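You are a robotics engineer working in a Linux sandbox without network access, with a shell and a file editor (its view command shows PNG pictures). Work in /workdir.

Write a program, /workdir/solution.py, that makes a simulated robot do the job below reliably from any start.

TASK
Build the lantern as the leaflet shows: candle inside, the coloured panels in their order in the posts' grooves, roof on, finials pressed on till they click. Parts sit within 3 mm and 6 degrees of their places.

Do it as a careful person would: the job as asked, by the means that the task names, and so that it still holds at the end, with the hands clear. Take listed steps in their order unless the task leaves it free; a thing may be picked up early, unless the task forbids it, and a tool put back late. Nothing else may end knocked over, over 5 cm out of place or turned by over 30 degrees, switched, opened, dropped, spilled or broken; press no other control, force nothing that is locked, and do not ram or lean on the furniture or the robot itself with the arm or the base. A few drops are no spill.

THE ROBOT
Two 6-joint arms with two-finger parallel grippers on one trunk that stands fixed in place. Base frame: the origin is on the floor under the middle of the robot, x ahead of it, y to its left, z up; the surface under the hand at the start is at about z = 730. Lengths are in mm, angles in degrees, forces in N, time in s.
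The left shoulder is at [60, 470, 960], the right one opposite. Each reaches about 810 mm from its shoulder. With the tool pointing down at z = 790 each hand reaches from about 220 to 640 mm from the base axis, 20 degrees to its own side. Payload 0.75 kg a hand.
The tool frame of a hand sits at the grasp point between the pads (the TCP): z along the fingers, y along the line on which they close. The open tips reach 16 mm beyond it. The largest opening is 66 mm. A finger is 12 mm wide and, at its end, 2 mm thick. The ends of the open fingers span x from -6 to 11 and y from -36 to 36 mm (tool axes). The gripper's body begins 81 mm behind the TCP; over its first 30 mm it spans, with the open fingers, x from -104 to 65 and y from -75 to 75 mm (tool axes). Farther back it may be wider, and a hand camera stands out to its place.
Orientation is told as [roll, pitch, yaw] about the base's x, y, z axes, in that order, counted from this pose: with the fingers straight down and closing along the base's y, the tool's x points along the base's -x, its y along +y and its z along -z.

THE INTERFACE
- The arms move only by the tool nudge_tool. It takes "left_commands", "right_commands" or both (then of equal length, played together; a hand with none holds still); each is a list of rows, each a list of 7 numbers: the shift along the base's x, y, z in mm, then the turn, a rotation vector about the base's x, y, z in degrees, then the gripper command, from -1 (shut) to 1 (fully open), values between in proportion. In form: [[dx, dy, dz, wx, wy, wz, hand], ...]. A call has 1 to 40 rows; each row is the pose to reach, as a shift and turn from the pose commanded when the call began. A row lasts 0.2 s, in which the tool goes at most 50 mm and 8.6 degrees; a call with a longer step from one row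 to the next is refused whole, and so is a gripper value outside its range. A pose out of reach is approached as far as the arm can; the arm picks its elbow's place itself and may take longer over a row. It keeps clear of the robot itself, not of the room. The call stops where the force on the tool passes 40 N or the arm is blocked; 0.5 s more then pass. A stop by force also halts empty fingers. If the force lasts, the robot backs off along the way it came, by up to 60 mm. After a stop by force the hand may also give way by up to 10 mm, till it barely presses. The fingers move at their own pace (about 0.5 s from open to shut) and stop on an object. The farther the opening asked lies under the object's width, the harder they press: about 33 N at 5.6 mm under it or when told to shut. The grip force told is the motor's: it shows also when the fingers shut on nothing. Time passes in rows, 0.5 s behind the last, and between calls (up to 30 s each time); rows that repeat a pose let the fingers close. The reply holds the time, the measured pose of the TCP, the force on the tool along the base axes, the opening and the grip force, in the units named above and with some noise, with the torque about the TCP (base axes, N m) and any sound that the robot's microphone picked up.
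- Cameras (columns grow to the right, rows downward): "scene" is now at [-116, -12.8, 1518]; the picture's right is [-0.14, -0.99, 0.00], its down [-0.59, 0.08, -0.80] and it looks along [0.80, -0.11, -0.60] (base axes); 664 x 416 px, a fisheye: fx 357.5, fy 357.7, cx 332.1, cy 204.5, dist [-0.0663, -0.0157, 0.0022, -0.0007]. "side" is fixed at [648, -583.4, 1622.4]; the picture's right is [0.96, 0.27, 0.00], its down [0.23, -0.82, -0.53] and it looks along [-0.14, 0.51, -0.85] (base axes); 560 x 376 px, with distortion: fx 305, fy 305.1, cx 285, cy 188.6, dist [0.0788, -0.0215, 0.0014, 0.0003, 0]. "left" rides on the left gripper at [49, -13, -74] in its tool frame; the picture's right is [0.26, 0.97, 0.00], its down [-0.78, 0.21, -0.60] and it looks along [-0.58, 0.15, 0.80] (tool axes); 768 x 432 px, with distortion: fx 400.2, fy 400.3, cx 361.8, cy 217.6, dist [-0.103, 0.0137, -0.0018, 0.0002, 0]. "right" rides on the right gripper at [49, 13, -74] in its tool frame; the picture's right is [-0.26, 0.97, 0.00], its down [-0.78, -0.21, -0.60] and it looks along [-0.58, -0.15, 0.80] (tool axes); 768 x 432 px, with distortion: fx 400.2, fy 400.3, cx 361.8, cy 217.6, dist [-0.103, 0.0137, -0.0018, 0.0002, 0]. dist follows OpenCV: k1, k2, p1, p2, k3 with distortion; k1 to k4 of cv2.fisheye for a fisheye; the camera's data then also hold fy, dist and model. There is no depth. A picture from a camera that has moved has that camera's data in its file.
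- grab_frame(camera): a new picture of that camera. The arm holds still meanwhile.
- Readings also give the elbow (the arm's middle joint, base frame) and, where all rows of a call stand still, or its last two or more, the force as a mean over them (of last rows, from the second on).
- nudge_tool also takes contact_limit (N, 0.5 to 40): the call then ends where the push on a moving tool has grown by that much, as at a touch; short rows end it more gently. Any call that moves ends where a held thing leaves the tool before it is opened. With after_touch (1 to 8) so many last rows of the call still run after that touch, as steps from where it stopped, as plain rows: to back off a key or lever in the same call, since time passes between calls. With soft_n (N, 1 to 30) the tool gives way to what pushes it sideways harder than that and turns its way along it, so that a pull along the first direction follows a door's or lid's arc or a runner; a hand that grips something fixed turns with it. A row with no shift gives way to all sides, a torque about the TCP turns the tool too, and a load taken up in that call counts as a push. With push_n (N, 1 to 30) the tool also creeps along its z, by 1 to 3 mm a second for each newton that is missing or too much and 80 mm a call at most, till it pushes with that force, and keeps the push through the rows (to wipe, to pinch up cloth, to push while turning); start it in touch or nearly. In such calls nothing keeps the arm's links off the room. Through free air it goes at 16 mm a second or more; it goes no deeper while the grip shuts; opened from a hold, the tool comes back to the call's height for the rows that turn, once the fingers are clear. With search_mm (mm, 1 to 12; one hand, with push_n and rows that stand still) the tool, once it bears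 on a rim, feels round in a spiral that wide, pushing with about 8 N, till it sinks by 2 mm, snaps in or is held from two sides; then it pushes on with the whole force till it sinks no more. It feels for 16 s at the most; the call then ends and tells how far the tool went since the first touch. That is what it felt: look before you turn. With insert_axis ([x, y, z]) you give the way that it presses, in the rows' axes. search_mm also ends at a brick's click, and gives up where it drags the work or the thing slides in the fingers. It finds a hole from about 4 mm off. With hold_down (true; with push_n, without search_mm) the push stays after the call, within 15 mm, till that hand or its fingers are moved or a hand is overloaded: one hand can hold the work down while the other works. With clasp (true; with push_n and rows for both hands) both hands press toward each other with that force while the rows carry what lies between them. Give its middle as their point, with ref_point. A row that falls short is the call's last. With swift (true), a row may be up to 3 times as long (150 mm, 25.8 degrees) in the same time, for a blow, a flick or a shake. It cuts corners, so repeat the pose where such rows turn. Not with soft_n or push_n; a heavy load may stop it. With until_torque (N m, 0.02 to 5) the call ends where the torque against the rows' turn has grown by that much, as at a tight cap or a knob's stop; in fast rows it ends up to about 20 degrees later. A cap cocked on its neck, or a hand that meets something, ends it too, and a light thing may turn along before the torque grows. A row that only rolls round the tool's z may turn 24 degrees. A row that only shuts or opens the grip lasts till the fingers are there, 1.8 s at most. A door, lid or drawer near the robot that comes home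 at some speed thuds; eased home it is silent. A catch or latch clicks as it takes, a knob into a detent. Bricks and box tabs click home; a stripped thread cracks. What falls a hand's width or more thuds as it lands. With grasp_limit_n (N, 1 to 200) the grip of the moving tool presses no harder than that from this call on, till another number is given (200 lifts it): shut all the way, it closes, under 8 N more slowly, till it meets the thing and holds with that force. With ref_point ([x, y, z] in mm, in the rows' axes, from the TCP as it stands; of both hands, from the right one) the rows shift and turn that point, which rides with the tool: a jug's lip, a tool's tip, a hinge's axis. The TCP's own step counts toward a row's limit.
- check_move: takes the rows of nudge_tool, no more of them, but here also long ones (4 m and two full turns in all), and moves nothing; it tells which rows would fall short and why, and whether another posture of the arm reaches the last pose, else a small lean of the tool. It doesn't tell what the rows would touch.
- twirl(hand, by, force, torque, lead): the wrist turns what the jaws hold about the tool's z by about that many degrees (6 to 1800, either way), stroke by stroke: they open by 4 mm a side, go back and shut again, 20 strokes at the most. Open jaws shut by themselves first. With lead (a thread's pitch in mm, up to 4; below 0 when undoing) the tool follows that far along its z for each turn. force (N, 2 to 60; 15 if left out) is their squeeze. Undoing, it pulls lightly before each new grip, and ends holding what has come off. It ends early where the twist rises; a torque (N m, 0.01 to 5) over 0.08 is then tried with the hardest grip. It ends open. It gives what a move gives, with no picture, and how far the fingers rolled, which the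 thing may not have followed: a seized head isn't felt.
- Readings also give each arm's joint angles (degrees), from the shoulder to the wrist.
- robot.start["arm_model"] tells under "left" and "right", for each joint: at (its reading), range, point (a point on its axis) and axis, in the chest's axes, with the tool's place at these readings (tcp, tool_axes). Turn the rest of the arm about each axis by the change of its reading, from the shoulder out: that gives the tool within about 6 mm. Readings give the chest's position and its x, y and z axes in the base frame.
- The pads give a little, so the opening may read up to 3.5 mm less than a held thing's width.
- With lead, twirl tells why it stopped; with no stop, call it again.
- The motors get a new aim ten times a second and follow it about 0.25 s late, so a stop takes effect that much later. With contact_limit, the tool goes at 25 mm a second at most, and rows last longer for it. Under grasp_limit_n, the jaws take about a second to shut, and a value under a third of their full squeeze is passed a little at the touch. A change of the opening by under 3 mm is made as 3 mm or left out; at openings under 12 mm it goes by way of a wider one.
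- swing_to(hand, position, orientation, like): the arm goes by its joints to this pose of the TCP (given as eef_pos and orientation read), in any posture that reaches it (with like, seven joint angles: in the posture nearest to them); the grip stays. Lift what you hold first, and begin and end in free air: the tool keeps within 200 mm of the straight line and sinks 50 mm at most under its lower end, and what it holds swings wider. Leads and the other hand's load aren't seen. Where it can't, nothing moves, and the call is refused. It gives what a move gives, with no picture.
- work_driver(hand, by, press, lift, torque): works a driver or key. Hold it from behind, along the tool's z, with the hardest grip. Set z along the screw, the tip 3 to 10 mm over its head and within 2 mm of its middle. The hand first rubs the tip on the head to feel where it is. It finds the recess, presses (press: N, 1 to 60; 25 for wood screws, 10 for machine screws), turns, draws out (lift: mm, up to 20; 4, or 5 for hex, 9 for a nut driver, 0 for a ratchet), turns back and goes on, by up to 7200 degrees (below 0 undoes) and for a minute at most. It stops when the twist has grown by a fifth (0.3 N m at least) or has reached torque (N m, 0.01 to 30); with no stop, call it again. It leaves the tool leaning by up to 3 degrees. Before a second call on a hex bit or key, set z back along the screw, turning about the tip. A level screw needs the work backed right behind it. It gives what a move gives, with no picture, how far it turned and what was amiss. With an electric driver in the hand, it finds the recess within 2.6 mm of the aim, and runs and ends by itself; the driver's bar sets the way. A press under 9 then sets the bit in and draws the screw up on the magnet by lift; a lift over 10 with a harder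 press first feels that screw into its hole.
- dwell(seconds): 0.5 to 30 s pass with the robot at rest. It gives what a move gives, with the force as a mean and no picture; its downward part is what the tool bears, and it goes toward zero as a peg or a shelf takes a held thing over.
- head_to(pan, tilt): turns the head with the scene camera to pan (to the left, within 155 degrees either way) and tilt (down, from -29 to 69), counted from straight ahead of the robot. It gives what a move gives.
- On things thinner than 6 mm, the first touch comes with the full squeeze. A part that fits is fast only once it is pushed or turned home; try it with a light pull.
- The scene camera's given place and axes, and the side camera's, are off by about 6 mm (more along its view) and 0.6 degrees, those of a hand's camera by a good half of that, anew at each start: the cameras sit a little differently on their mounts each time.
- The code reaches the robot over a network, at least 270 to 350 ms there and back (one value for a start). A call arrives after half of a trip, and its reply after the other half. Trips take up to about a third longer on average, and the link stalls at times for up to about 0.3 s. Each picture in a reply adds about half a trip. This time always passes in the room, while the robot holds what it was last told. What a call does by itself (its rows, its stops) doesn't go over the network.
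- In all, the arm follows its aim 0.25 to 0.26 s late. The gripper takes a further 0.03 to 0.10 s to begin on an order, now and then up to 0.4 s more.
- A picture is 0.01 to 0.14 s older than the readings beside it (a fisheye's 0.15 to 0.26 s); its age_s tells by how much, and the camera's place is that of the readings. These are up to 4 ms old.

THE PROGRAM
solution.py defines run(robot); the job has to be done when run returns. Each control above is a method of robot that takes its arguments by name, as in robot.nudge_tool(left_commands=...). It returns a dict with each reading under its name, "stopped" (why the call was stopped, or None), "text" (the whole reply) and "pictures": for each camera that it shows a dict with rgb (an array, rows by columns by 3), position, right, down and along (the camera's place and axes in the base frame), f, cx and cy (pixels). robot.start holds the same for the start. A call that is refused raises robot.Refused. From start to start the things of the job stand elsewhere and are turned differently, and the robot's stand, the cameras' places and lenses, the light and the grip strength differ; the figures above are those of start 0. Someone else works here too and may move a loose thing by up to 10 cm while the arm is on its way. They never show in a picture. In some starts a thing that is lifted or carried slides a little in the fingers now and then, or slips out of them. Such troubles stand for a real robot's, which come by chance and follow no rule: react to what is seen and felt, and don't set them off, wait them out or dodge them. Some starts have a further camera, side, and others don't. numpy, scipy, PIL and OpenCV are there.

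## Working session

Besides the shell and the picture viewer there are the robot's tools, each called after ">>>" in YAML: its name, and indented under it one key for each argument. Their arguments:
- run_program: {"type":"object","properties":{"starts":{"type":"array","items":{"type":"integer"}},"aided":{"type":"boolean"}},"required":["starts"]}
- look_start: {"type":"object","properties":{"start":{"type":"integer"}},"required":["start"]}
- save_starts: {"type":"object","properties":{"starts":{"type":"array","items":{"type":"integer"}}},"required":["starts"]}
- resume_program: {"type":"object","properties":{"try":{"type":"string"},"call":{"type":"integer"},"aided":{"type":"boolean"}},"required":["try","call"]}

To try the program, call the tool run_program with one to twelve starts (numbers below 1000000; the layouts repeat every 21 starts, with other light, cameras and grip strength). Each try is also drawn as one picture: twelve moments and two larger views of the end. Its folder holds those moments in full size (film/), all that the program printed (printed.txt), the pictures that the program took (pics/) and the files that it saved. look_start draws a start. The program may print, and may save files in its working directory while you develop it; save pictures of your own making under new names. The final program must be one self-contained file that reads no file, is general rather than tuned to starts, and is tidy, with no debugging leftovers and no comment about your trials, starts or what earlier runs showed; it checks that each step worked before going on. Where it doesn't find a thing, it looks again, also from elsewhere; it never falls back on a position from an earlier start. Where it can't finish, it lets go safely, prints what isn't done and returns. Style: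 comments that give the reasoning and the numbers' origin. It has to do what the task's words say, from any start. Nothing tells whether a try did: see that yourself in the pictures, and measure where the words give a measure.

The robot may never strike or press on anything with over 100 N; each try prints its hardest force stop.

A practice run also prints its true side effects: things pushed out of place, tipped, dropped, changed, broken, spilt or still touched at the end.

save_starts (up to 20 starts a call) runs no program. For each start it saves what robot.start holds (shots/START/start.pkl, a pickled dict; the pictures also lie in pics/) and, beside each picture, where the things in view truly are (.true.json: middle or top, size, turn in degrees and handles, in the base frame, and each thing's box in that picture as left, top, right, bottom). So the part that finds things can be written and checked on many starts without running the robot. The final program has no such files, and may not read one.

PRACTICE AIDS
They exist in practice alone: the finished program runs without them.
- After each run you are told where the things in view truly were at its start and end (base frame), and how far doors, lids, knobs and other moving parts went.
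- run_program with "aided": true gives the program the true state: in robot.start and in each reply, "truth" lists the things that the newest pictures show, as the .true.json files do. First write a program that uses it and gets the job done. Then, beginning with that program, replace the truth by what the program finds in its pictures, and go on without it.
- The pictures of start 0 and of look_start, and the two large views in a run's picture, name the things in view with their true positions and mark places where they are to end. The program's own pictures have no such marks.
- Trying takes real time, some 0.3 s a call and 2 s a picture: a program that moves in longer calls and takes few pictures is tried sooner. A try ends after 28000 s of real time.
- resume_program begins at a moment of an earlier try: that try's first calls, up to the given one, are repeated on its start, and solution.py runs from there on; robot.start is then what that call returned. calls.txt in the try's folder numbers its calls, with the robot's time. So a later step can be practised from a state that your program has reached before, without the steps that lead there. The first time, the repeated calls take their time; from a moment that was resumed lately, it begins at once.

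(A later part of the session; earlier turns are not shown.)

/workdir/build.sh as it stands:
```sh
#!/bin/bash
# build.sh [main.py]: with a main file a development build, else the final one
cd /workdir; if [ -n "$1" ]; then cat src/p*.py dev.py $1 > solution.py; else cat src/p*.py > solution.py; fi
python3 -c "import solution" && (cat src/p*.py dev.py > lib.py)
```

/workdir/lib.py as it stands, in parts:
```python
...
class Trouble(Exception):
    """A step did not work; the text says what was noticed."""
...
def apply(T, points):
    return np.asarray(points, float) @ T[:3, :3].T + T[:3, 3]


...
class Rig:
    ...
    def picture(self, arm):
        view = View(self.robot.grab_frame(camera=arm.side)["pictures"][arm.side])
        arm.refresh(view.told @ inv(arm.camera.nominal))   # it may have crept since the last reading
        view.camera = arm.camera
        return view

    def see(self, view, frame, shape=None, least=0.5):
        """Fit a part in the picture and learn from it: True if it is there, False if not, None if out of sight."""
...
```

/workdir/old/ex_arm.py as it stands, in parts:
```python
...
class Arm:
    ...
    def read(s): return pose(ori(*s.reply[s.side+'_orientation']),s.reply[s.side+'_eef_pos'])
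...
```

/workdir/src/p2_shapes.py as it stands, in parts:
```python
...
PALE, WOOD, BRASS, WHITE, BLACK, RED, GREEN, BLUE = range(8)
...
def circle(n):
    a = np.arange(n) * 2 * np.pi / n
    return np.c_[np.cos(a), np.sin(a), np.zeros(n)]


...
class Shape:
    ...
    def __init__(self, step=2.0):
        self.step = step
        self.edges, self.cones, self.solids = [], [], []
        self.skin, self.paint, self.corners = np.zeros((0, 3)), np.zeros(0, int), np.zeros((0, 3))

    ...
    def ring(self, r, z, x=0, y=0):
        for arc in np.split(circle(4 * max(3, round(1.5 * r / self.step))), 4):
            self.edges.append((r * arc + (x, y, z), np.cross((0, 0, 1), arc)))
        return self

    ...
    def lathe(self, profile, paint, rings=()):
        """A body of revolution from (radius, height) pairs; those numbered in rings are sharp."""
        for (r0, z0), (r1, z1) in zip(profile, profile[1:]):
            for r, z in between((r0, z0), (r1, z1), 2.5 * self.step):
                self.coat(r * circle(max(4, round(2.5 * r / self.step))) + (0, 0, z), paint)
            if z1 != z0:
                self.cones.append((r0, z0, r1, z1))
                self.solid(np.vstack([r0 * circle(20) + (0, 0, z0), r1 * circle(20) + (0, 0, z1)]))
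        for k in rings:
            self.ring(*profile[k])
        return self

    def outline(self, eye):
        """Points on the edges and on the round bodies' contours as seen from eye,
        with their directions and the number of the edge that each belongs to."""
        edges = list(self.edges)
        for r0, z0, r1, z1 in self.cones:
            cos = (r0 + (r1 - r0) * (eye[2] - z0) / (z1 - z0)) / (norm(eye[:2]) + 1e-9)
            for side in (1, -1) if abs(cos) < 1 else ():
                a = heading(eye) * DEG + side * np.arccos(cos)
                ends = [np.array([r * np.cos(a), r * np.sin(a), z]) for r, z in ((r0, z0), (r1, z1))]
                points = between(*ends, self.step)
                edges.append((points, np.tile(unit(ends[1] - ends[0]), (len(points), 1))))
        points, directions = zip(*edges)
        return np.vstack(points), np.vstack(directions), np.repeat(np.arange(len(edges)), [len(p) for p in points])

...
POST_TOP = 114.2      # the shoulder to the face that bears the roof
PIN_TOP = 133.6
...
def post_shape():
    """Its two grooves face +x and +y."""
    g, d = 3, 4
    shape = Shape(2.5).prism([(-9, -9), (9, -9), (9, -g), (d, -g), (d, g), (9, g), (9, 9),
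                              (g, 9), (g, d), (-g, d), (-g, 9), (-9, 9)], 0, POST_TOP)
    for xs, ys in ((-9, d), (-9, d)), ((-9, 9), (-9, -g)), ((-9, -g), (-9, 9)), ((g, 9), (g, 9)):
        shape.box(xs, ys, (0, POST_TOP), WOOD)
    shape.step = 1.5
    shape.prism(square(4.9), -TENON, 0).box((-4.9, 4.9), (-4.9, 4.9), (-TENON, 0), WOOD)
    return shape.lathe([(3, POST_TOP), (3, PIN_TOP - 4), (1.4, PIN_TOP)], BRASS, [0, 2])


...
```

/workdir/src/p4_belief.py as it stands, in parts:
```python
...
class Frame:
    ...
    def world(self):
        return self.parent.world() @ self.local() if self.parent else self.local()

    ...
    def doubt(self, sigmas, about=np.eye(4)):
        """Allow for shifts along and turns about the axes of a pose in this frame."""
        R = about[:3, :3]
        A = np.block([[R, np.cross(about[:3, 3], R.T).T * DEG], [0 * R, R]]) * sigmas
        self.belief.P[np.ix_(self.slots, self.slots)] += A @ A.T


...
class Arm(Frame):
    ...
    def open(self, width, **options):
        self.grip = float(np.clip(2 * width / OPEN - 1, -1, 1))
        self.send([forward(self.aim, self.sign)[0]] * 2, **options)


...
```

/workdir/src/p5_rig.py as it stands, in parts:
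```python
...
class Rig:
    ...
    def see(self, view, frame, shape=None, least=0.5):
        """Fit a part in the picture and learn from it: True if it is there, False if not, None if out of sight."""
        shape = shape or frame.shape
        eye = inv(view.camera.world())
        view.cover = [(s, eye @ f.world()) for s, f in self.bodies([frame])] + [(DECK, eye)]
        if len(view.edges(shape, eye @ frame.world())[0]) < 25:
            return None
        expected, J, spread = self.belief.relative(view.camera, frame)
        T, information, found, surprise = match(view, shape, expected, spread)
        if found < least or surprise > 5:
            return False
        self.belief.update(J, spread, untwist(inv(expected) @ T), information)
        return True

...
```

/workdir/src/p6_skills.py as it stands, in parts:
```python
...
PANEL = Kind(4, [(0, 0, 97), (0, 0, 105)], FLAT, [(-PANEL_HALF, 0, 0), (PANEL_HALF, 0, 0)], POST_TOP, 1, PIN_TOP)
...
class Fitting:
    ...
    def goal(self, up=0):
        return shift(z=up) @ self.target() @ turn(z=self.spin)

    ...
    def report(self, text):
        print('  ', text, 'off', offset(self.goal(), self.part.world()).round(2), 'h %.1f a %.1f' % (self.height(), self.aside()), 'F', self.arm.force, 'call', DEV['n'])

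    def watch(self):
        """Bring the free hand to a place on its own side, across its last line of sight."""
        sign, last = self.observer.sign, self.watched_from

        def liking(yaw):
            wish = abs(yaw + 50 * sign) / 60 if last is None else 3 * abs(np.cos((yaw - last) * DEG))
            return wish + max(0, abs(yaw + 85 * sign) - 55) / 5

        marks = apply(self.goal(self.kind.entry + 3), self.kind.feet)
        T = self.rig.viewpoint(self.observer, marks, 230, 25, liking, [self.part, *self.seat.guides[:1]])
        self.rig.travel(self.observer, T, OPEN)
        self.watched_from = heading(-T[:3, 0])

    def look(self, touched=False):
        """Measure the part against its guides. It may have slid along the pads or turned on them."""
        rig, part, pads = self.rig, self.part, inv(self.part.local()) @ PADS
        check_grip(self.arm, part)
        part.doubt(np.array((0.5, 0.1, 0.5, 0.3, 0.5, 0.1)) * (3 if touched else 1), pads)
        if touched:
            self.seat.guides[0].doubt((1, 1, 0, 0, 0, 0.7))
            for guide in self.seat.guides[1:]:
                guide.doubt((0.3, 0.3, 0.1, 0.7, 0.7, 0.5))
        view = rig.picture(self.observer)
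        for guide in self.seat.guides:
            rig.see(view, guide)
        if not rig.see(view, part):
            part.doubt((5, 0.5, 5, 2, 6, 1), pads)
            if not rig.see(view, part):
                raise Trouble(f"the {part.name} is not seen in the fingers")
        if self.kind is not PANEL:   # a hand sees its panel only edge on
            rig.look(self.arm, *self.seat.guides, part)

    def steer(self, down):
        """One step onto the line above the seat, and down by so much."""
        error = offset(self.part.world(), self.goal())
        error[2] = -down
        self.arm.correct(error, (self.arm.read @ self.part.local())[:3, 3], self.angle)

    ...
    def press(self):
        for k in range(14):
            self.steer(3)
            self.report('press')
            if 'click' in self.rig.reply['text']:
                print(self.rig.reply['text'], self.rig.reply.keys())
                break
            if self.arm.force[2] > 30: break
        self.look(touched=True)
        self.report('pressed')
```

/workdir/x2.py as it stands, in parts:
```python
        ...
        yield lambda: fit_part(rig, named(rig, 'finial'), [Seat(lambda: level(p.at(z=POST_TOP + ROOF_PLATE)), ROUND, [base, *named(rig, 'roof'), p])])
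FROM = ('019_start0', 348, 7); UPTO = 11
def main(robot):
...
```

View /workdir/v/a.png

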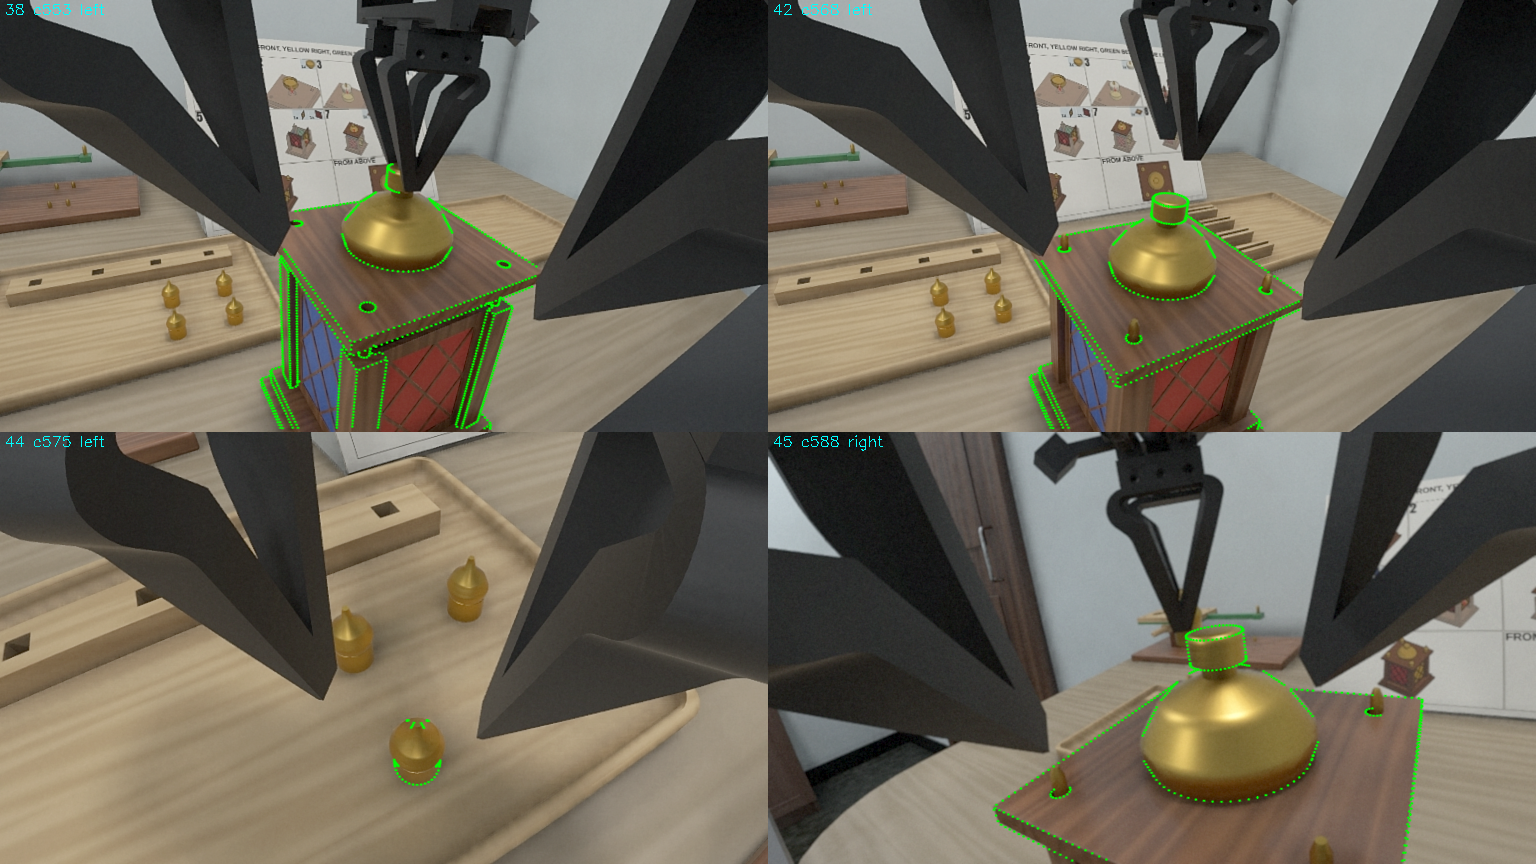

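```bash
cd /workdir; python - <<'E'
s=open('src/p2_shapes.py').read()
s=s.replace("self.edges, self.cones, self.solids = [], [], []","self.edges, self.cones, self.bends, self.solids = [], [], [], []")
s=s.replace('''        for k in rings:
            self.ring(*profile[k])
        return self
''','''        for k, (r, z) in enumerate(profile):
            if k in rings:
                self.ring(r, z)
            elif 0 < k < len(profile) - 1:
                self.bends.append((r, z, circle(max(12, round(6 * r / self.step))), np.diff(profile[k - 1:k + 2], axis=0)))
        return self
''')
s=s.replace('''        points, directions = zip(*edges)
''','''        for r, z, round_, slopes in self.bends:
            # The contour runs along a bend where one of its two sides faces the eye and the other doesn't.
            below, above = (dz * (round_ @ eye - r) - dr * (eye[2] - z) for dr, dz in slopes)
            edges += [(r * arc + (0, 0, z), np.cross((0, 0, 1), arc)) for arc in np.array_split(round_[below * above < 0], 2)]
        points, directions = zip(*edges)
''')
s=s.replace('''    return shape.lathe([(3, POST_TOP), (3, PIN_TOP - 4), (1.4, PIN_TOP)], BRASS, [0, 2])''','''    shape.step = 1
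    return shape.lathe([(3, POST_TOP), (3, PIN_TOP - 4), (1.4, PIN_TOP)], BRASS, [0, 2])''')
open('src/p2_shapes.py','w').write(s)
s=open('src/p5_rig.py').read()
s=s.replace("eye @ frame.world())[0]) < 25:","eye @ frame.world())[0]) < 20:")
open('src/p5_rig.py','w').write(s)
s=open('src/p6_skills.py').read()
s=s.replace('''        marks = apply(self.goal(self.kind.entry + 3), self.kind.feet)
''','''        marks = np.vstack([apply(self.goal(self.kind.entry + up), self.kind.feet + aside)
                           for up in (3, 15) for aside in 6 * circle(4)])
''')
s=s.replace('''        for k in range(14):
            self.steer(3)
            self.report('press')
            if 'click' in self.rig.reply['text']:
                print(self.rig.reply['text'], self.rig.reply.keys())
                break
            if self.arm.force[2] > 30: break
''','''        for k in range(24):
            self.steer(2)
            self.report('press')
            if 'click' in self.rig.reply['text']:
                print(self.rig.reply['text'], self.rig.reply.keys())
                break
            if self.arm.force[2] > 33: break
''')
open('src/p6_skills.py','w').write(s)
s=open('x2.py').read()
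s=s.replace("FROM = ('019_start0', 348, 7); UPTO = 11","FROM = ('020_start0', 570, 11); UPTO = 12")
open('x2.py','w').write(s)
E
./build.sh x2.py; tail -3 runs/020_start0/calls.txt; grep -n "^570" runs/020_start0/calls.txt
```

```text
586 1012.6 s nudge_tool
587 1014.0 s nudge_tool
588 1014.4 s grab_frame
570:570 974.5 s nudge_tool
```

>>> resume_program:
  try: "020_start0"
  call: 570
  aided: true

```text
start 0: the program ran to its end; ended at 1018 s after 20 calls; force stops 0; side effects: lantern finial0 is still touched; picture: runs/021_start0/film.png
truly, at the start (base frame, mm): lantern base middle [564.0, -75.0, 741.0], turned -90.0 degrees; candle holder middle [498.0, 263.0, 751.0], turned -90.0 degrees; battery candle middle [498.0, 193.0, 754.0], turned -90.0 degrees; grooved post middle [593.0, 253.0, 812.0], turned -90.0 degrees; red panel middle [558.0, -277.0, 792.0], turned -90.0 degrees; grooved post middle [593.0, 193.0, 812.0], turned 0.0 degrees; yellow panel middle [470.0, -277.0, 792.0], turned -90.0 degrees; grooved post middle [593.0, 133.0, 812.0], turned 0.0 degrees; green panel middle [602.0, -277.0, 792.0], turned -90.0 degrees; grooved post middle [593.0, 73.0, 812.0], turned -90.0 degrees; blue panel middle [514.0, -277.0, 792.0], turned -90.0 degrees; domed roof middle [538.0, -417.0, 766.0], turned -90.0 degrees; brass finial middle [473.0, 123.0, 751.0], turned -90.0 degrees; brass finial middle [473.0, 68.0, 751.0], turned -90.0 degrees; brass finial middle [525.0, 123.0, 751.0], turned -90.0 degrees; brass finial middle [525.0, 68.0, 751.0], turned -90.0 degrees
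truly, at the end (base frame, mm): lantern base middle [313.0, -9.0, 741.0], turned -89.0 degrees; candle holder middle [312.0, -8.0, 753.0], turned -180.0 degrees; battery candle middle [312.0, -7.0, 779.0], turned -14.0 degrees; grooved post middle [261.0, 40.0, 812.0], turned -89.0 degrees; red panel middle [262.0, -10.0, 808.0], turned -88.0 degrees; grooved post middle [364.0, -57.0, 813.0], turned 89.0 degrees; yellow panel middle [314.0, -58.0, 808.0], turned -178.0 degrees; grooved post middle [264.0, -60.0, 812.0], turned 1.0 degrees; green panel middle [363.0, -7.0, 808.0], turned -87.0 degrees; grooved post middle [361.0, 42.0, 813.0], turned -180.0 degrees; blue panel middle [311.0, 41.0, 808.0], turned -178.0 degrees; domed roof middle [312.0, -8.0, 897.0], turned 2.0 degrees; brass finial middle [361.0, 44.0, 904.0], turned -104.0 degrees; brass finial middle [471.0, 69.0, 751.0], turned -90.0 degrees; brass finial middle [523.0, 124.0, 751.0], turned -90.0 degrees; brass finial middle [523.0, 69.0, 751.0], turned -90.0 degrees
6 -0.3 -0.   0. ] [] 0.2s
   pic 0 finial1: True found 0.99 surprise 1.4 n 85 move [-1.7 -2.7  1.1 -0.1  0.  -0. ] [] 0.1s
   pic 0 finial2: True found 0.96 surprise 1.1 n 84 move [-0.8 -0.5 -0.2 -0.2 -0.   0.1] [] 0.1s
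   pic 0 finial3: True found 1.00 surprise 0.9 n 80 move [-0.6 -1.7  0.7  0.   0.1 -0. ] [] 0.1s
   pic 1 finial0: True found 0.91 surprise 1.0 n 90 move [-0.1 -0.1  0.9  0.1 -0.2 -0. ] [] 0.2s
  opening 16.2 33.3
   pic 2 base0: not in view
   pic 2 roof0: True found 0.70 surprise 1.2 n 403 move [-0.6  0.1  1.   0.1  0.2  0. ] [] 0.2s
   pic 2 post3: True found 0.71 surprise 0.2 n 35 move [-0.1  0.1 -0.   0.  -0.1 -0. ] [] 0.1s
   pic 2 finial0: True found 1.00 surprise 0.8 n 27 move [ 0.8  0.6 -1.   0.8  0.2 -0. ] [] 0.1s
   pic 3 base0: True found 0.80 surprise 0.9 n 29 move [-0.5 -0.9  0.2 -0.  -0.  -0. ] [] 0.1s
   pic 3 roof0: True found 0.74 surprise 1.6 n 129 move [ 0.1  0.8  0.3 -0.1  0.2 -0.1] [] 0.1s
   pic 3 post3: True found 0.94 surprise 2.3 n 50 move [-0.5 -0.5  0.  -0.2  0.1  0.3] [] 0.1s
   pic 3 finial0: True found 0.84 surprise 4.9 n 70 move [ 0.8  0.   1.1 -2.1 -0.3 -0. ] [] 0.1s
   hover off [-0.04  0.19 14.93 -0.2  -0.19 -0.29] h 14.9 a 0.2 F [ 3.5 -4.6  1.3] call 589
   pic 4 base0: not in view
   pic 4 roof0: True found 0.72 surprise 1.2 n 392 move [ 0.  -0.2  0.1 -0.  -0.  -0.1] [] 0.1s
   pic 4 post3: True found 0.67 surprise 1.2 n 24 move [-0.   0.1 -0.3  0.  -0.   0. ] [] 0.0s
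   pic 4 finial0: not in view
   pic 4 finial0: not in view
Traceback (most recent call last):
  File "solution.py", line 1333, in main
    step()
    ~~~~^^
  File "solution.py", line 1327, in <lambda>
    yield lambda: fit_part(rig, named(rig, 'finial'), [Seat(lambda: level(p.at(z=POST_TOP + ROOF_PLATE)), ROUND, [base, *named(rig, 'roof'), p])])
                  ~~~~~~~~^^^^^^^^^^^^^^^^^^^^^^^^^^^^^^^^^^^^^^^^^^^^^^^^^^^^^^^^^^^^^^^^^^^^^^^^^^^^^^^^^^^^^^^^^^^^^^^^^^^^^^^^^^^^^^^^^^^^^^^^
  File "solution.py", line 1305, in fit_part
    f = Fitting(rig, arm, part, seat, spin); f.enter(); part.kind is FINIAL or f.lower(); mark(rig, 'seated ' + part.name)
                                             ~~~~~~~^^
  File "solution.py", line 1129, in enter
    self.hover()
    ~~~~~~~~~~^^
  File "solution.py", line 1095, in hover
    self.look()
    ~~~~~~~~~^^
  File "solution.py", line 1075, in look
    raise Trouble(f"the {part.name} is not seen in the fingers")
<run_path>.Trouble: the finial0 is not seen in the fingers
cpu 13 s, 5 pictures
```

```bash
cd /workdir; python show.py 021 1 2 3 4 -n 2
```

```text
(no output)
```

View /workdir/v/a.png

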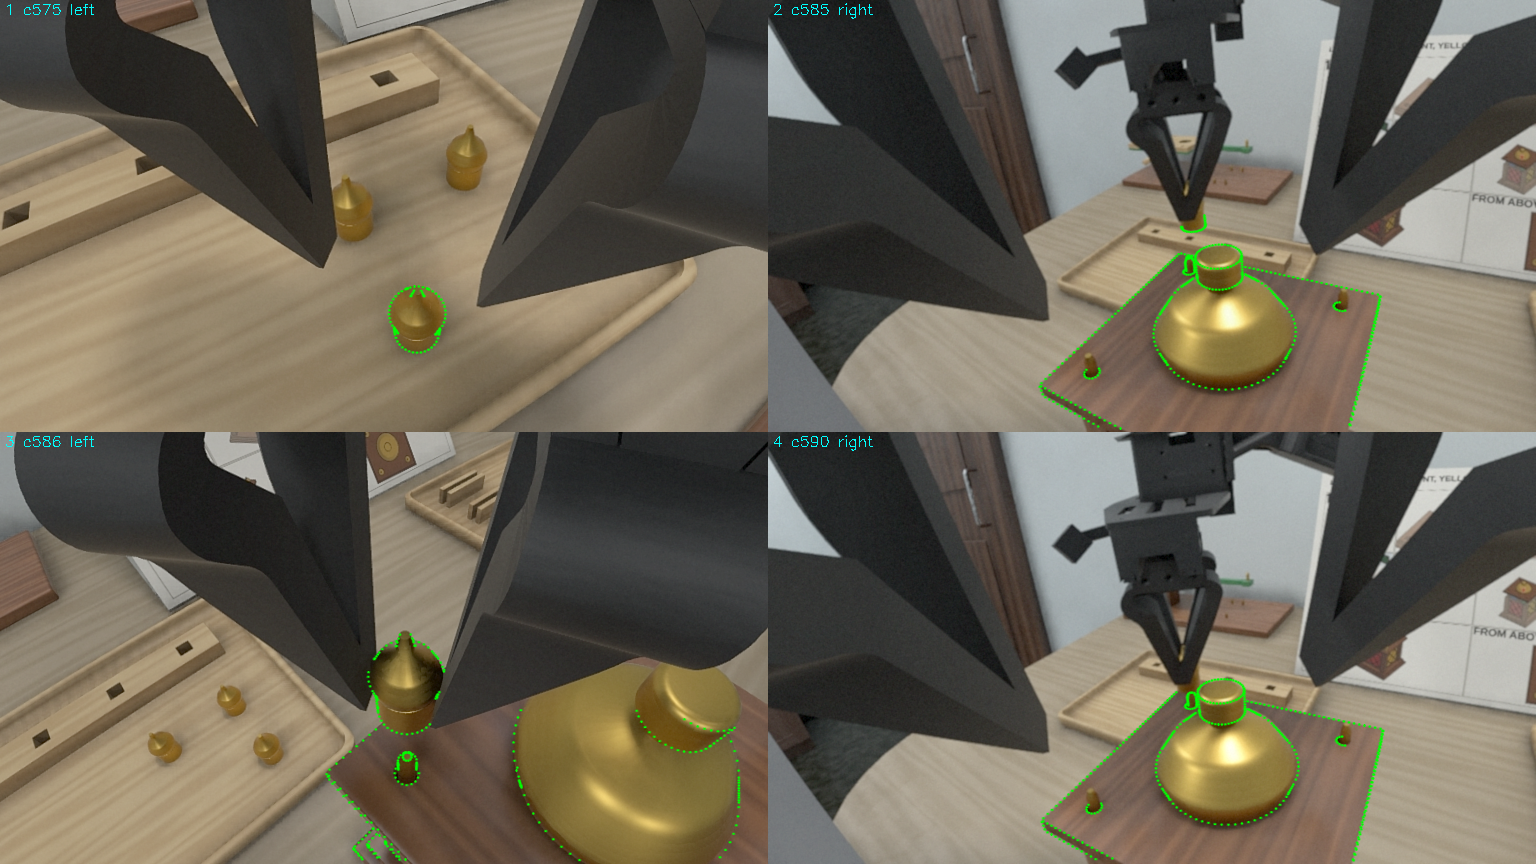

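```bash
cd /workdir; python - <<'E'
s=open('src/p6_skills.py').read()
a=s.index("        view = rig.picture(self.observer)\n"); b=s.index("    def steer(self")
s=s[:a]+'''        # A hand sees its own panel only edge on.
        views = [rig.picture(arm) for arm in (self.observer, self.arm)[:1 if self.kind is PANEL else 2]]
        for view, guide in itertools.product(views, self.seat.guides):
            rig.see(view, guide)
        if not any([rig.see(view, part) for view in views]):
            part.doubt((5, 0.5, 5, 2, 6, 1), pads)
            if not any([rig.see(view, part) for view in views]):
                raise Trouble(f"the {part.name} is not seen in the fingers")

'''+s[b:]
open('src/p6_skills.py','w').write(s)
E
./build.sh x2.py
```

```text
(no output)
```

>>> resume_program:
  try: "020_start0"
  call: 570
  aided: true

```text
start 0: the program ran to its end; ended at 1165 s after 133 calls; force stops 0; side effects: none; picture: runs/022_start0/film.png
truly, at the start (base frame, mm): lantern base middle [564.0, -75.0, 741.0], turned -90.0 degrees; candle holder middle [498.0, 263.0, 751.0], turned -90.0 degrees; battery candle middle [498.0, 193.0, 754.0], turned -90.0 degrees; grooved post middle [593.0, 253.0, 812.0], turned -90.0 degrees; red panel middle [558.0, -277.0, 792.0], turned -90.0 degrees; grooved post middle [593.0, 193.0, 812.0], turned 0.0 degrees; yellow panel middle [470.0, -277.0, 792.0], turned -90.0 degrees; grooved post middle [593.0, 133.0, 812.0], turned 0.0 degrees; green panel middle [602.0, -277.0, 792.0], turned -90.0 degrees; grooved post middle [593.0, 73.0, 812.0], turned -90.0 degrees; blue panel middle [514.0, -277.0, 792.0], turned -90.0 degrees; domed roof middle [538.0, -417.0, 766.0], turned -90.0 degrees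; brass finial middle [473.0, 123.0, 751.0], turned -90.0 degrees; brass finial middle [473.0, 68.0, 751.0], turned -90.0 degrees; brass finial middle [525.0, 123.0, 751.0], turned -90.0 degrees; brass finial middle [525.0, 68.0, 751.0], turned -90.0 degrees
truly, at the end (base frame, mm): lantern base middle [313.0, -8.0, 741.0], turned -89.0 degrees; grooved post middle [262.0, 40.0, 813.0], turned -89.0 degrees; red panel middle [262.0, -10.0, 808.0], turned -88.0 degrees; grooved post middle [364.0, -57.0, 812.0], turned 90.0 degrees; yellow panel middle [313.0, -58.0, 808.0], turned -178.0 degrees; grooved post middle [264.0, -60.0, 812.0], turned 2.0 degrees; green panel middle [362.0, -6.0, 808.0], turned -88.0 degrees; grooved post middle [361.0, 43.0, 812.0], turned -179.0 degrees; domed roof middle [314.0, -9.0, 897.0], turned 1.0 degrees; brass finial middle [361.0, 43.0, 891.0], turned -104.0 degrees; brass finial middle [471.0, 69.0, 751.0], turned -90.0 degrees; brass finial middle [364.0, -57.0, 892.0], turned -91.0 degrees; brass finial middle [523.0, 69.0, 751.0], turned -90.0 degrees; panel tray middle [534.0, -357.0, 743.0], turned -89.0 degrees; post tray middle [536.0, 164.0, 741.0], turned -90.0 degrees

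   press off [-0.3   1.92  2.89 -0.23 -0.27  0.22] h 2.9 a 1.9 F [-5.   7.9  4.4] call 680
   press off [-0.2  -0.09  2.58 -0.3  -0.34  0.41] h 2.6 a 0.2 F [-5.   8.5  5.7] call 681
   press off [ 0.25 -0.95  2.68 -0.45 -0.48  0.41] h 2.7 a 1.0 F [ 2.9 -5.6 11.6] call 682
   press off [ 0.38 -1.07  2.68 -0.52 -0.55  0.42] h 2.7 a 1.1 F [ 2.3 -6.4 12.4] call 683
   press off [ 0.49 -1.13  2.59 -0.66 -0.55  0.39] h 2.6 a 1.2 F [ 5.2 -7.4 14.8] call 684
   press off [ 0.42 -0.77  2.6  -0.74 -0.62  0.39] h 2.6 a 0.9 F [ 3.9 -8.5 14.6] call 685
   press off [ 0.52 -0.47  2.49 -0.74 -0.62  0.39] h 2.5 a 0.7 F [ 5.8 -9.6 14.5] call 686
   press off [ 0.48  0.07  2.4  -0.88 -0.77  0.4 ] h 2.4 a 0.5 F [ 6.  -9.1 15.2] call 687
   press off [ 0.42 -1.15  2.52 -0.11 -0.19 -0.32] h 2.5 a 1.2 F [-5.5  8.6 16.9] call 688
   press off [ 0.65 -1.28  2.32 -0.18 -0.26 -0.32] h 2.3 a 1.4 F [ 4.  -8.9 23.4] call 689
   press off [ 0.65 -1.08  2.32 -0.18 -0.27 -0.32] h 2.3 a 1.3 F [ 3.5 -8.9 23.3] call 690
   press off [ 0.12 -0.05  2.51 -0.11 -0.2  -0.12] h 2.5 a 0.1 F [ 5.3 -8.2 22.8] call 691
   press off [ 0.18 -0.37  2.43 -0.39 -0.34 -0.14] h 2.4 a 0.4 F [ 5.  -9.5 24.3] call 692
   press off [ 0.21 -0.59  2.33 -0.47 -0.41 -0.14] h 2.3 a 0.6 F [ 3.8 -8.3 24.8] call 693
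   press off [ 0.31 -0.76  2.14 -0.61 -0.41 -0.27] h 2.1 a 0.8 F [ 3.9 -8.7 24.8] call 694
   press off [ 0.03 -0.17 -0.06 -0.61 -0.42 -0.26] h -0.1 a 0.2 F [ 4.4 -9.7 24.7] call 695
   pic 20 base0: True found 0.81 surprise 0.7 n 51 move [ 0.2 -0.  -0.3 -0.   0.   0. ] [] 0.1s
   pic 20 roof0: True found 0.71 surprise 2.1 n 289 move [ 0.4 -0.6 -0.2 -0.3  0.1  0.4] [] 0.1s
   pic 20 post1: True found 0.69 surprise 1.0 n 130 move [ 0.2  0.3 -0.   0.1  0.3  0.1] [] 0.1s
   pic 20 base0: not in view
   pic 20 roof0: True found 0.86 surprise 2.2 n 64 move [ 0.5  0.2 -0.7  0.  -0.4 -0.3] [] 0.1s
   pic 20 post1: not in view
   pic 20 finial2: True found 0.87 surprise 1.9 n 31 move [ 0.4  0.8  2.4  1.2 -0.7  0.2] [] 0.1s
   pic 20 finial2: True found 0.68 surprise 1.4 n 83 move [ 0.  -0.3  0.1 -0.6  0.1 -0.1] [] 0.1s
   pressed off [-0.35 -0.49  2.31 -1.09 -0.91 -0.21] h 2.3 a 0.6 F [ 4.4 -9.7 24.7] call 697
   pic 21 base0: True found 0.90 surprise 0.5 n 53 move [-0.   0.3 -0.1  0.   0.  -0. ] [] 0.1s
   pic 21 finial2: True found 0.86 surprise 1.5 n 84 move [-1.  -0.7 -0.1 -0.4  1.4 -0. ] [] 0.1s
  RESULT finial2 [-0.33 -0.96  2.46  0.12 -0.5  -0.29] [ 49.1 -49.7 147.2   0.5  -0.3 -90.3]
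cpu 26 s, 22 pictures
```

```bash
cd /workdir; grep -v "pic " runs/022_start0/printed.txt | cut -c1-250 | head -75; python show.py 022 8 9 10 21 -n 2 -r
```

```text
== call 570 t 974: begin finial0
[[1.  ]
 [1.52]
 [1.38]
 [1.77]]
  plan finial0 left cost 1.0 lean 0 height 13.0 yaws -45 -59 10.8s
  opening 16.2 32.7
   hover off [ 0.59  0.68 17.9  -0.44 -0.25 -0.06] h 17.9 a 0.9 F [ 2.3 -3.2  1.6] call 591
   seen off [ 0.15  2.17 17.83 -0.46 -0.31 -0.05] h 17.8 a 2.2 F [ 2.3 -3.2  1.6] call 593
== call 593 t 1020: above finial0
   aim off [ 0.32 -0.25 18.23 -0.59 -0.27  0.02] h 18.2 a 0.4 F [-5.4  9.1 -1.8] call 594
   aim off [ 0.2  -0.4  17.93 -0.5  -0.22  0.01] h 17.9 a 0.4 F [-1.1  1.4  1.7] call 595
   aim off [ 0.22 -0.64 16.53 -0.59 -0.26  0.02] h 16.5 a 0.7 F [ 2.2 -3.   1.7] call 596
   aim off [ 0.13 -0.54 16.14 -0.59 -0.26  0.02] h 16.1 a 0.6 F [ 1.  -2.4  3. ] call 597
   aim off [ 0.13 -0.35 15.24 -0.59 -0.26  0.02] h 15.2 a 0.4 F [ 2.5 -2.5  2.4] call 598
   aim off [-0.4   0.52 13.03 -0.41 -0.17  0.02] h 13.0 a 0.7 F [ 2.8 -3.2  1.3] call 599
   push off [ 0.2  -0.53 10.56 -0.77 -0.36  0.03] h 10.6 a 0.6 F [ 0.9 -2.2  3.2] call 600
   push off [ 0.02  0.07  7.57 -0.77 -0.36  0.04] h 7.6 a 0.1 F [ 1.3 -1.9  2.8] call 601
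   push off [-0.02  0.19  4.09 -0.94 -0.46  0.05] h 4.1 a 0.2 F [ 1.4 -1.7  1.4] call 602
   entered? off [-1.05  1.2   3.92 -0.31 -0.14  0.1 ] h 3.9 a 1.6 F [ 1.4 -1.7  1.4] call 604
== call 604 t 1031: seated finial0
   press off [-0.05 -1.25  2.64 -0.3  -0.03  0.16] h 2.6 a 1.2 F [-6.   7.7  1.4] call 605
   press off [ 0.15 -1.35  2.54 -0.3  -0.03  0.06] h 2.5 a 1.4 F [ 0.8 -1.4  5.8] call 606
   press off [ 0.58 -1.48  2.14 -0.39 -0.08  0.07] h 2.1 a 1.6 F [ 2.8 -5.7  9.4] call 607
   [call 608] None heard: snap
   press off [ 0.33 -0.97  1.25 -0.35  0.05  0.07] h 1.2 a 1.0 F [ 4.3 -7.3  9.5] call 608
   press off [-0.02 -0.45  1.16 -0.53 -0.04  0.07] h 1.2 a 0.4 F [ 4.  -8.5 11.2] call 609
   press off [-0.17 -0.12  1.18 -0.71 -0.14 -0.03] h 1.2 a 0.2 F [ 2.6 -5.2 10.5] call 610
   press off [-0.07 -0.02  1.18 -0.71 -0.14 -0.13] h 1.2 a 0.1 F [ 2.7 -7.  12.7] call 611
   press off [ 1.08 -1.38  1.3  -1.11 -0.46 -0.12] h 1.3 a 1.8 F [ 3.7 -7.4 16. ] call 612
   press off [ 0.38 -0.48  1.21 -1.11 -0.46 -0.12] h 1.2 a 0.6 F [ 5.5 -8.1 14.8] call 613
   press off [ 0.45 -0.69  1.13 -1.38 -0.6  -0.11] h 1.1 a 0.8 F [ 4.7 -6.9 17. ] call 614
   press off [ 0.55 -0.69  1.2  -0.46  0.02  0.25] h 1.2 a 0.9 F [-5.1  6.4 17.1] call 615
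   press off [ 0.56 -0.63  1.19 -0.33 -0.02  0.25] h 1.2 a 0.8 F [ 0.2 -0.2 20.7] call 616
   press off [ 0.8  -1.    1.1  -0.5  -0.11  0.25] h 1.1 a 1.3 F [ 4.3 -7.  25.6] call 617
   press off [ 0.55 -0.78  1.02 -0.68 -0.21  0.25] h 1.0 a 1.0 F [ 5.3 -8.1 25.8] call 618
   press off [ 0.36 -0.58  0.92 -0.68 -0.21  0.26] h 0.9 a 0.7 F [ 5.3 -8.1 25.9] call 619
   press off [-0.23  0.32 -0.77 -0.69 -0.21  0.16] h -0.8 a 0.4 F [ 4.9 -8.7 25.9] call 620
   press off [-0.79  1.45 -6.39 -0.34 -0.02  0.17] h -6.4 a 1.6 F [ 2.8 -6.6 22.3] call 621
   press off [-0.39  1.05 -6.59 -0.34 -0.02  0.26] h -6.6 a 1.1 F [-4.3  6.2 18.4] call 622
   press off [ 0.02 -0.18 -6.69 -0.42 -0.07  0.26] h -6.7 a 0.2 F [-5.4  6.5 18.7] call 623
   press off [ 0.24 -0.62 -6.68 -0.51 -0.11  0.26] h -6.7 a 0.7 F [ 0.5 -0.8 22.3] call 624
   press off [ 1.15 -1.4  -7.48 -0.73 -0.34  0.17] h -7.5 a 1.8 F [ 2.6 -4.8 28.9] call 625
   press off [ 1.15 -1.4  -7.48 -0.73 -0.34  0.17] h -7.5 a 1.8 F [ 3.4 -5.5 29.3] call 626
   press off [ 0.68 -0.94 -7.47 -0.82 -0.39  0.27] h -7.5 a 1.2 F [ 5.6 -7.1 27.6] call 627
   press off [ 0.4  -0.58 -7.56 -0.91 -0.44  0.28] h -7.6 a 0.7 F [ 6.8 -8.2 26.3] call 628
   pressed off [-1.54 -0.23 -1.36  2.58  5.2   0.1 ] h -1.4 a 1.6 F [ 6.8 -8.2 26.3] call 630
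   [call 632] None heard: pop
   [call 633] None heard: snap
  RESULT finial0 [-1.39 -0.19  0.84 -0.65  3.02  0.15] [  49.3   48.6  145.4   -3.2    1.6 -104.8]
== call 636 t 1072: begin finial0
[[2.11]
 [1.97]
 [2.14]]
  plan finial2 left cost 2.0 lean 20 height 13.0 yaws -45 -44 4.5s
  opening 16.2 33.1
   hover off [-0.07 -0.2  15.81 -0.05  0.09  0.12] h 15.8 a 0.2 F [ 0.3 -1.2  2.5] call 663
   seen off [-0.56  0.84 15.26  0.01 -0.33  0.19] h 15.3 a 1.0 F [ 0.3 -1.2  2.5] call 665
== call 665 t 1118: above finial2
   aim off [-0.22  0.22 12.01  0.44 -0.22 -0.35] h 12.0 a 0.3 F [-7.1 11.1 -1.4] call 666
   push off [ 0.34 -0.8  10.72  0.15 -0.35 -0.37] h 10.7 a 0.9 F [-0.2  0.   2. ] call 667
   push off [ 0.33 -0.09  8.1   0.23 -0.29 -0.37] h 8.1 a 0.3 F [ 1.1 -3.2  2.7] call 668
   push off [ 0.15 -0.26  5.2   0.09 -0.29 -0.29] h 5.2 a 0.3 F [ 0.7 -1.1  2.5] call 669
   entered? off [-0.5  -0.09  4.51 -0.26 -0.29 -0.3 ] h 4.5 a 0.5 F [ 0.7 -1.1  2.5] call 671
== call 671 t 1124: seated finial2
   press off [ 0.39 -1.47  2.77 -0.52 -0.36 -0.3 ] h 2.8 a 1.5 F [ 1.6 -3.9  5.8] call 672
   press off [ 0.49 -1.47  2.67 -0.52 -0.36 -0.3 ] h 2.7 a 1.6 F [ 3.1 -5.9  7.1] call 673
   press off [ 0.59 -1.38  2.67 -0.52 -0.37 -0.4 ] h 2.7 a 1.5 F [ 3.4 -8.1  6.8] call 674
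   press off [ 0.29 -0.33  2.65 -0.38 -0.37 -0.37] h 2.7 a 0.4 F [  5.6 -10.9   7.5] call 675
   press off [ 0.42 -0.51  2.67 -0.6  -0.44 -0.39] h 2.7 a 0.7 F [  4.5 -10.3   9.1] call 676
   press off [ 0.22 -0.27  2.67 -0.73 -0.45 -0.32] h 2.7 a 0.4 F [  6.8 -10.3   9.6] call 677
   press off [ 0.28 -0.43  2.58 -0.88 -0.59 -0.32] h 2.6 a 0.5 F [ 5.3 -9.7 10.2] call 678
   press off [ 0.24 -0.39  2.58 -1.03 -0.73 -0.31] h 2.6 a 0.5 F [ 5.3 -8.9 10.2] call 679
   press off [-0.3   1.92  2.89 -0.23 -0.27  0.22] h 2.9 a 1.9 F [-5.   7.9  4.4] call 680
   press off [-0.2  -0.09  2.58 -0.3  -0.34  0.41] h 2.6 a 0.2 F [-5.   8.5  5.7] call 681
```

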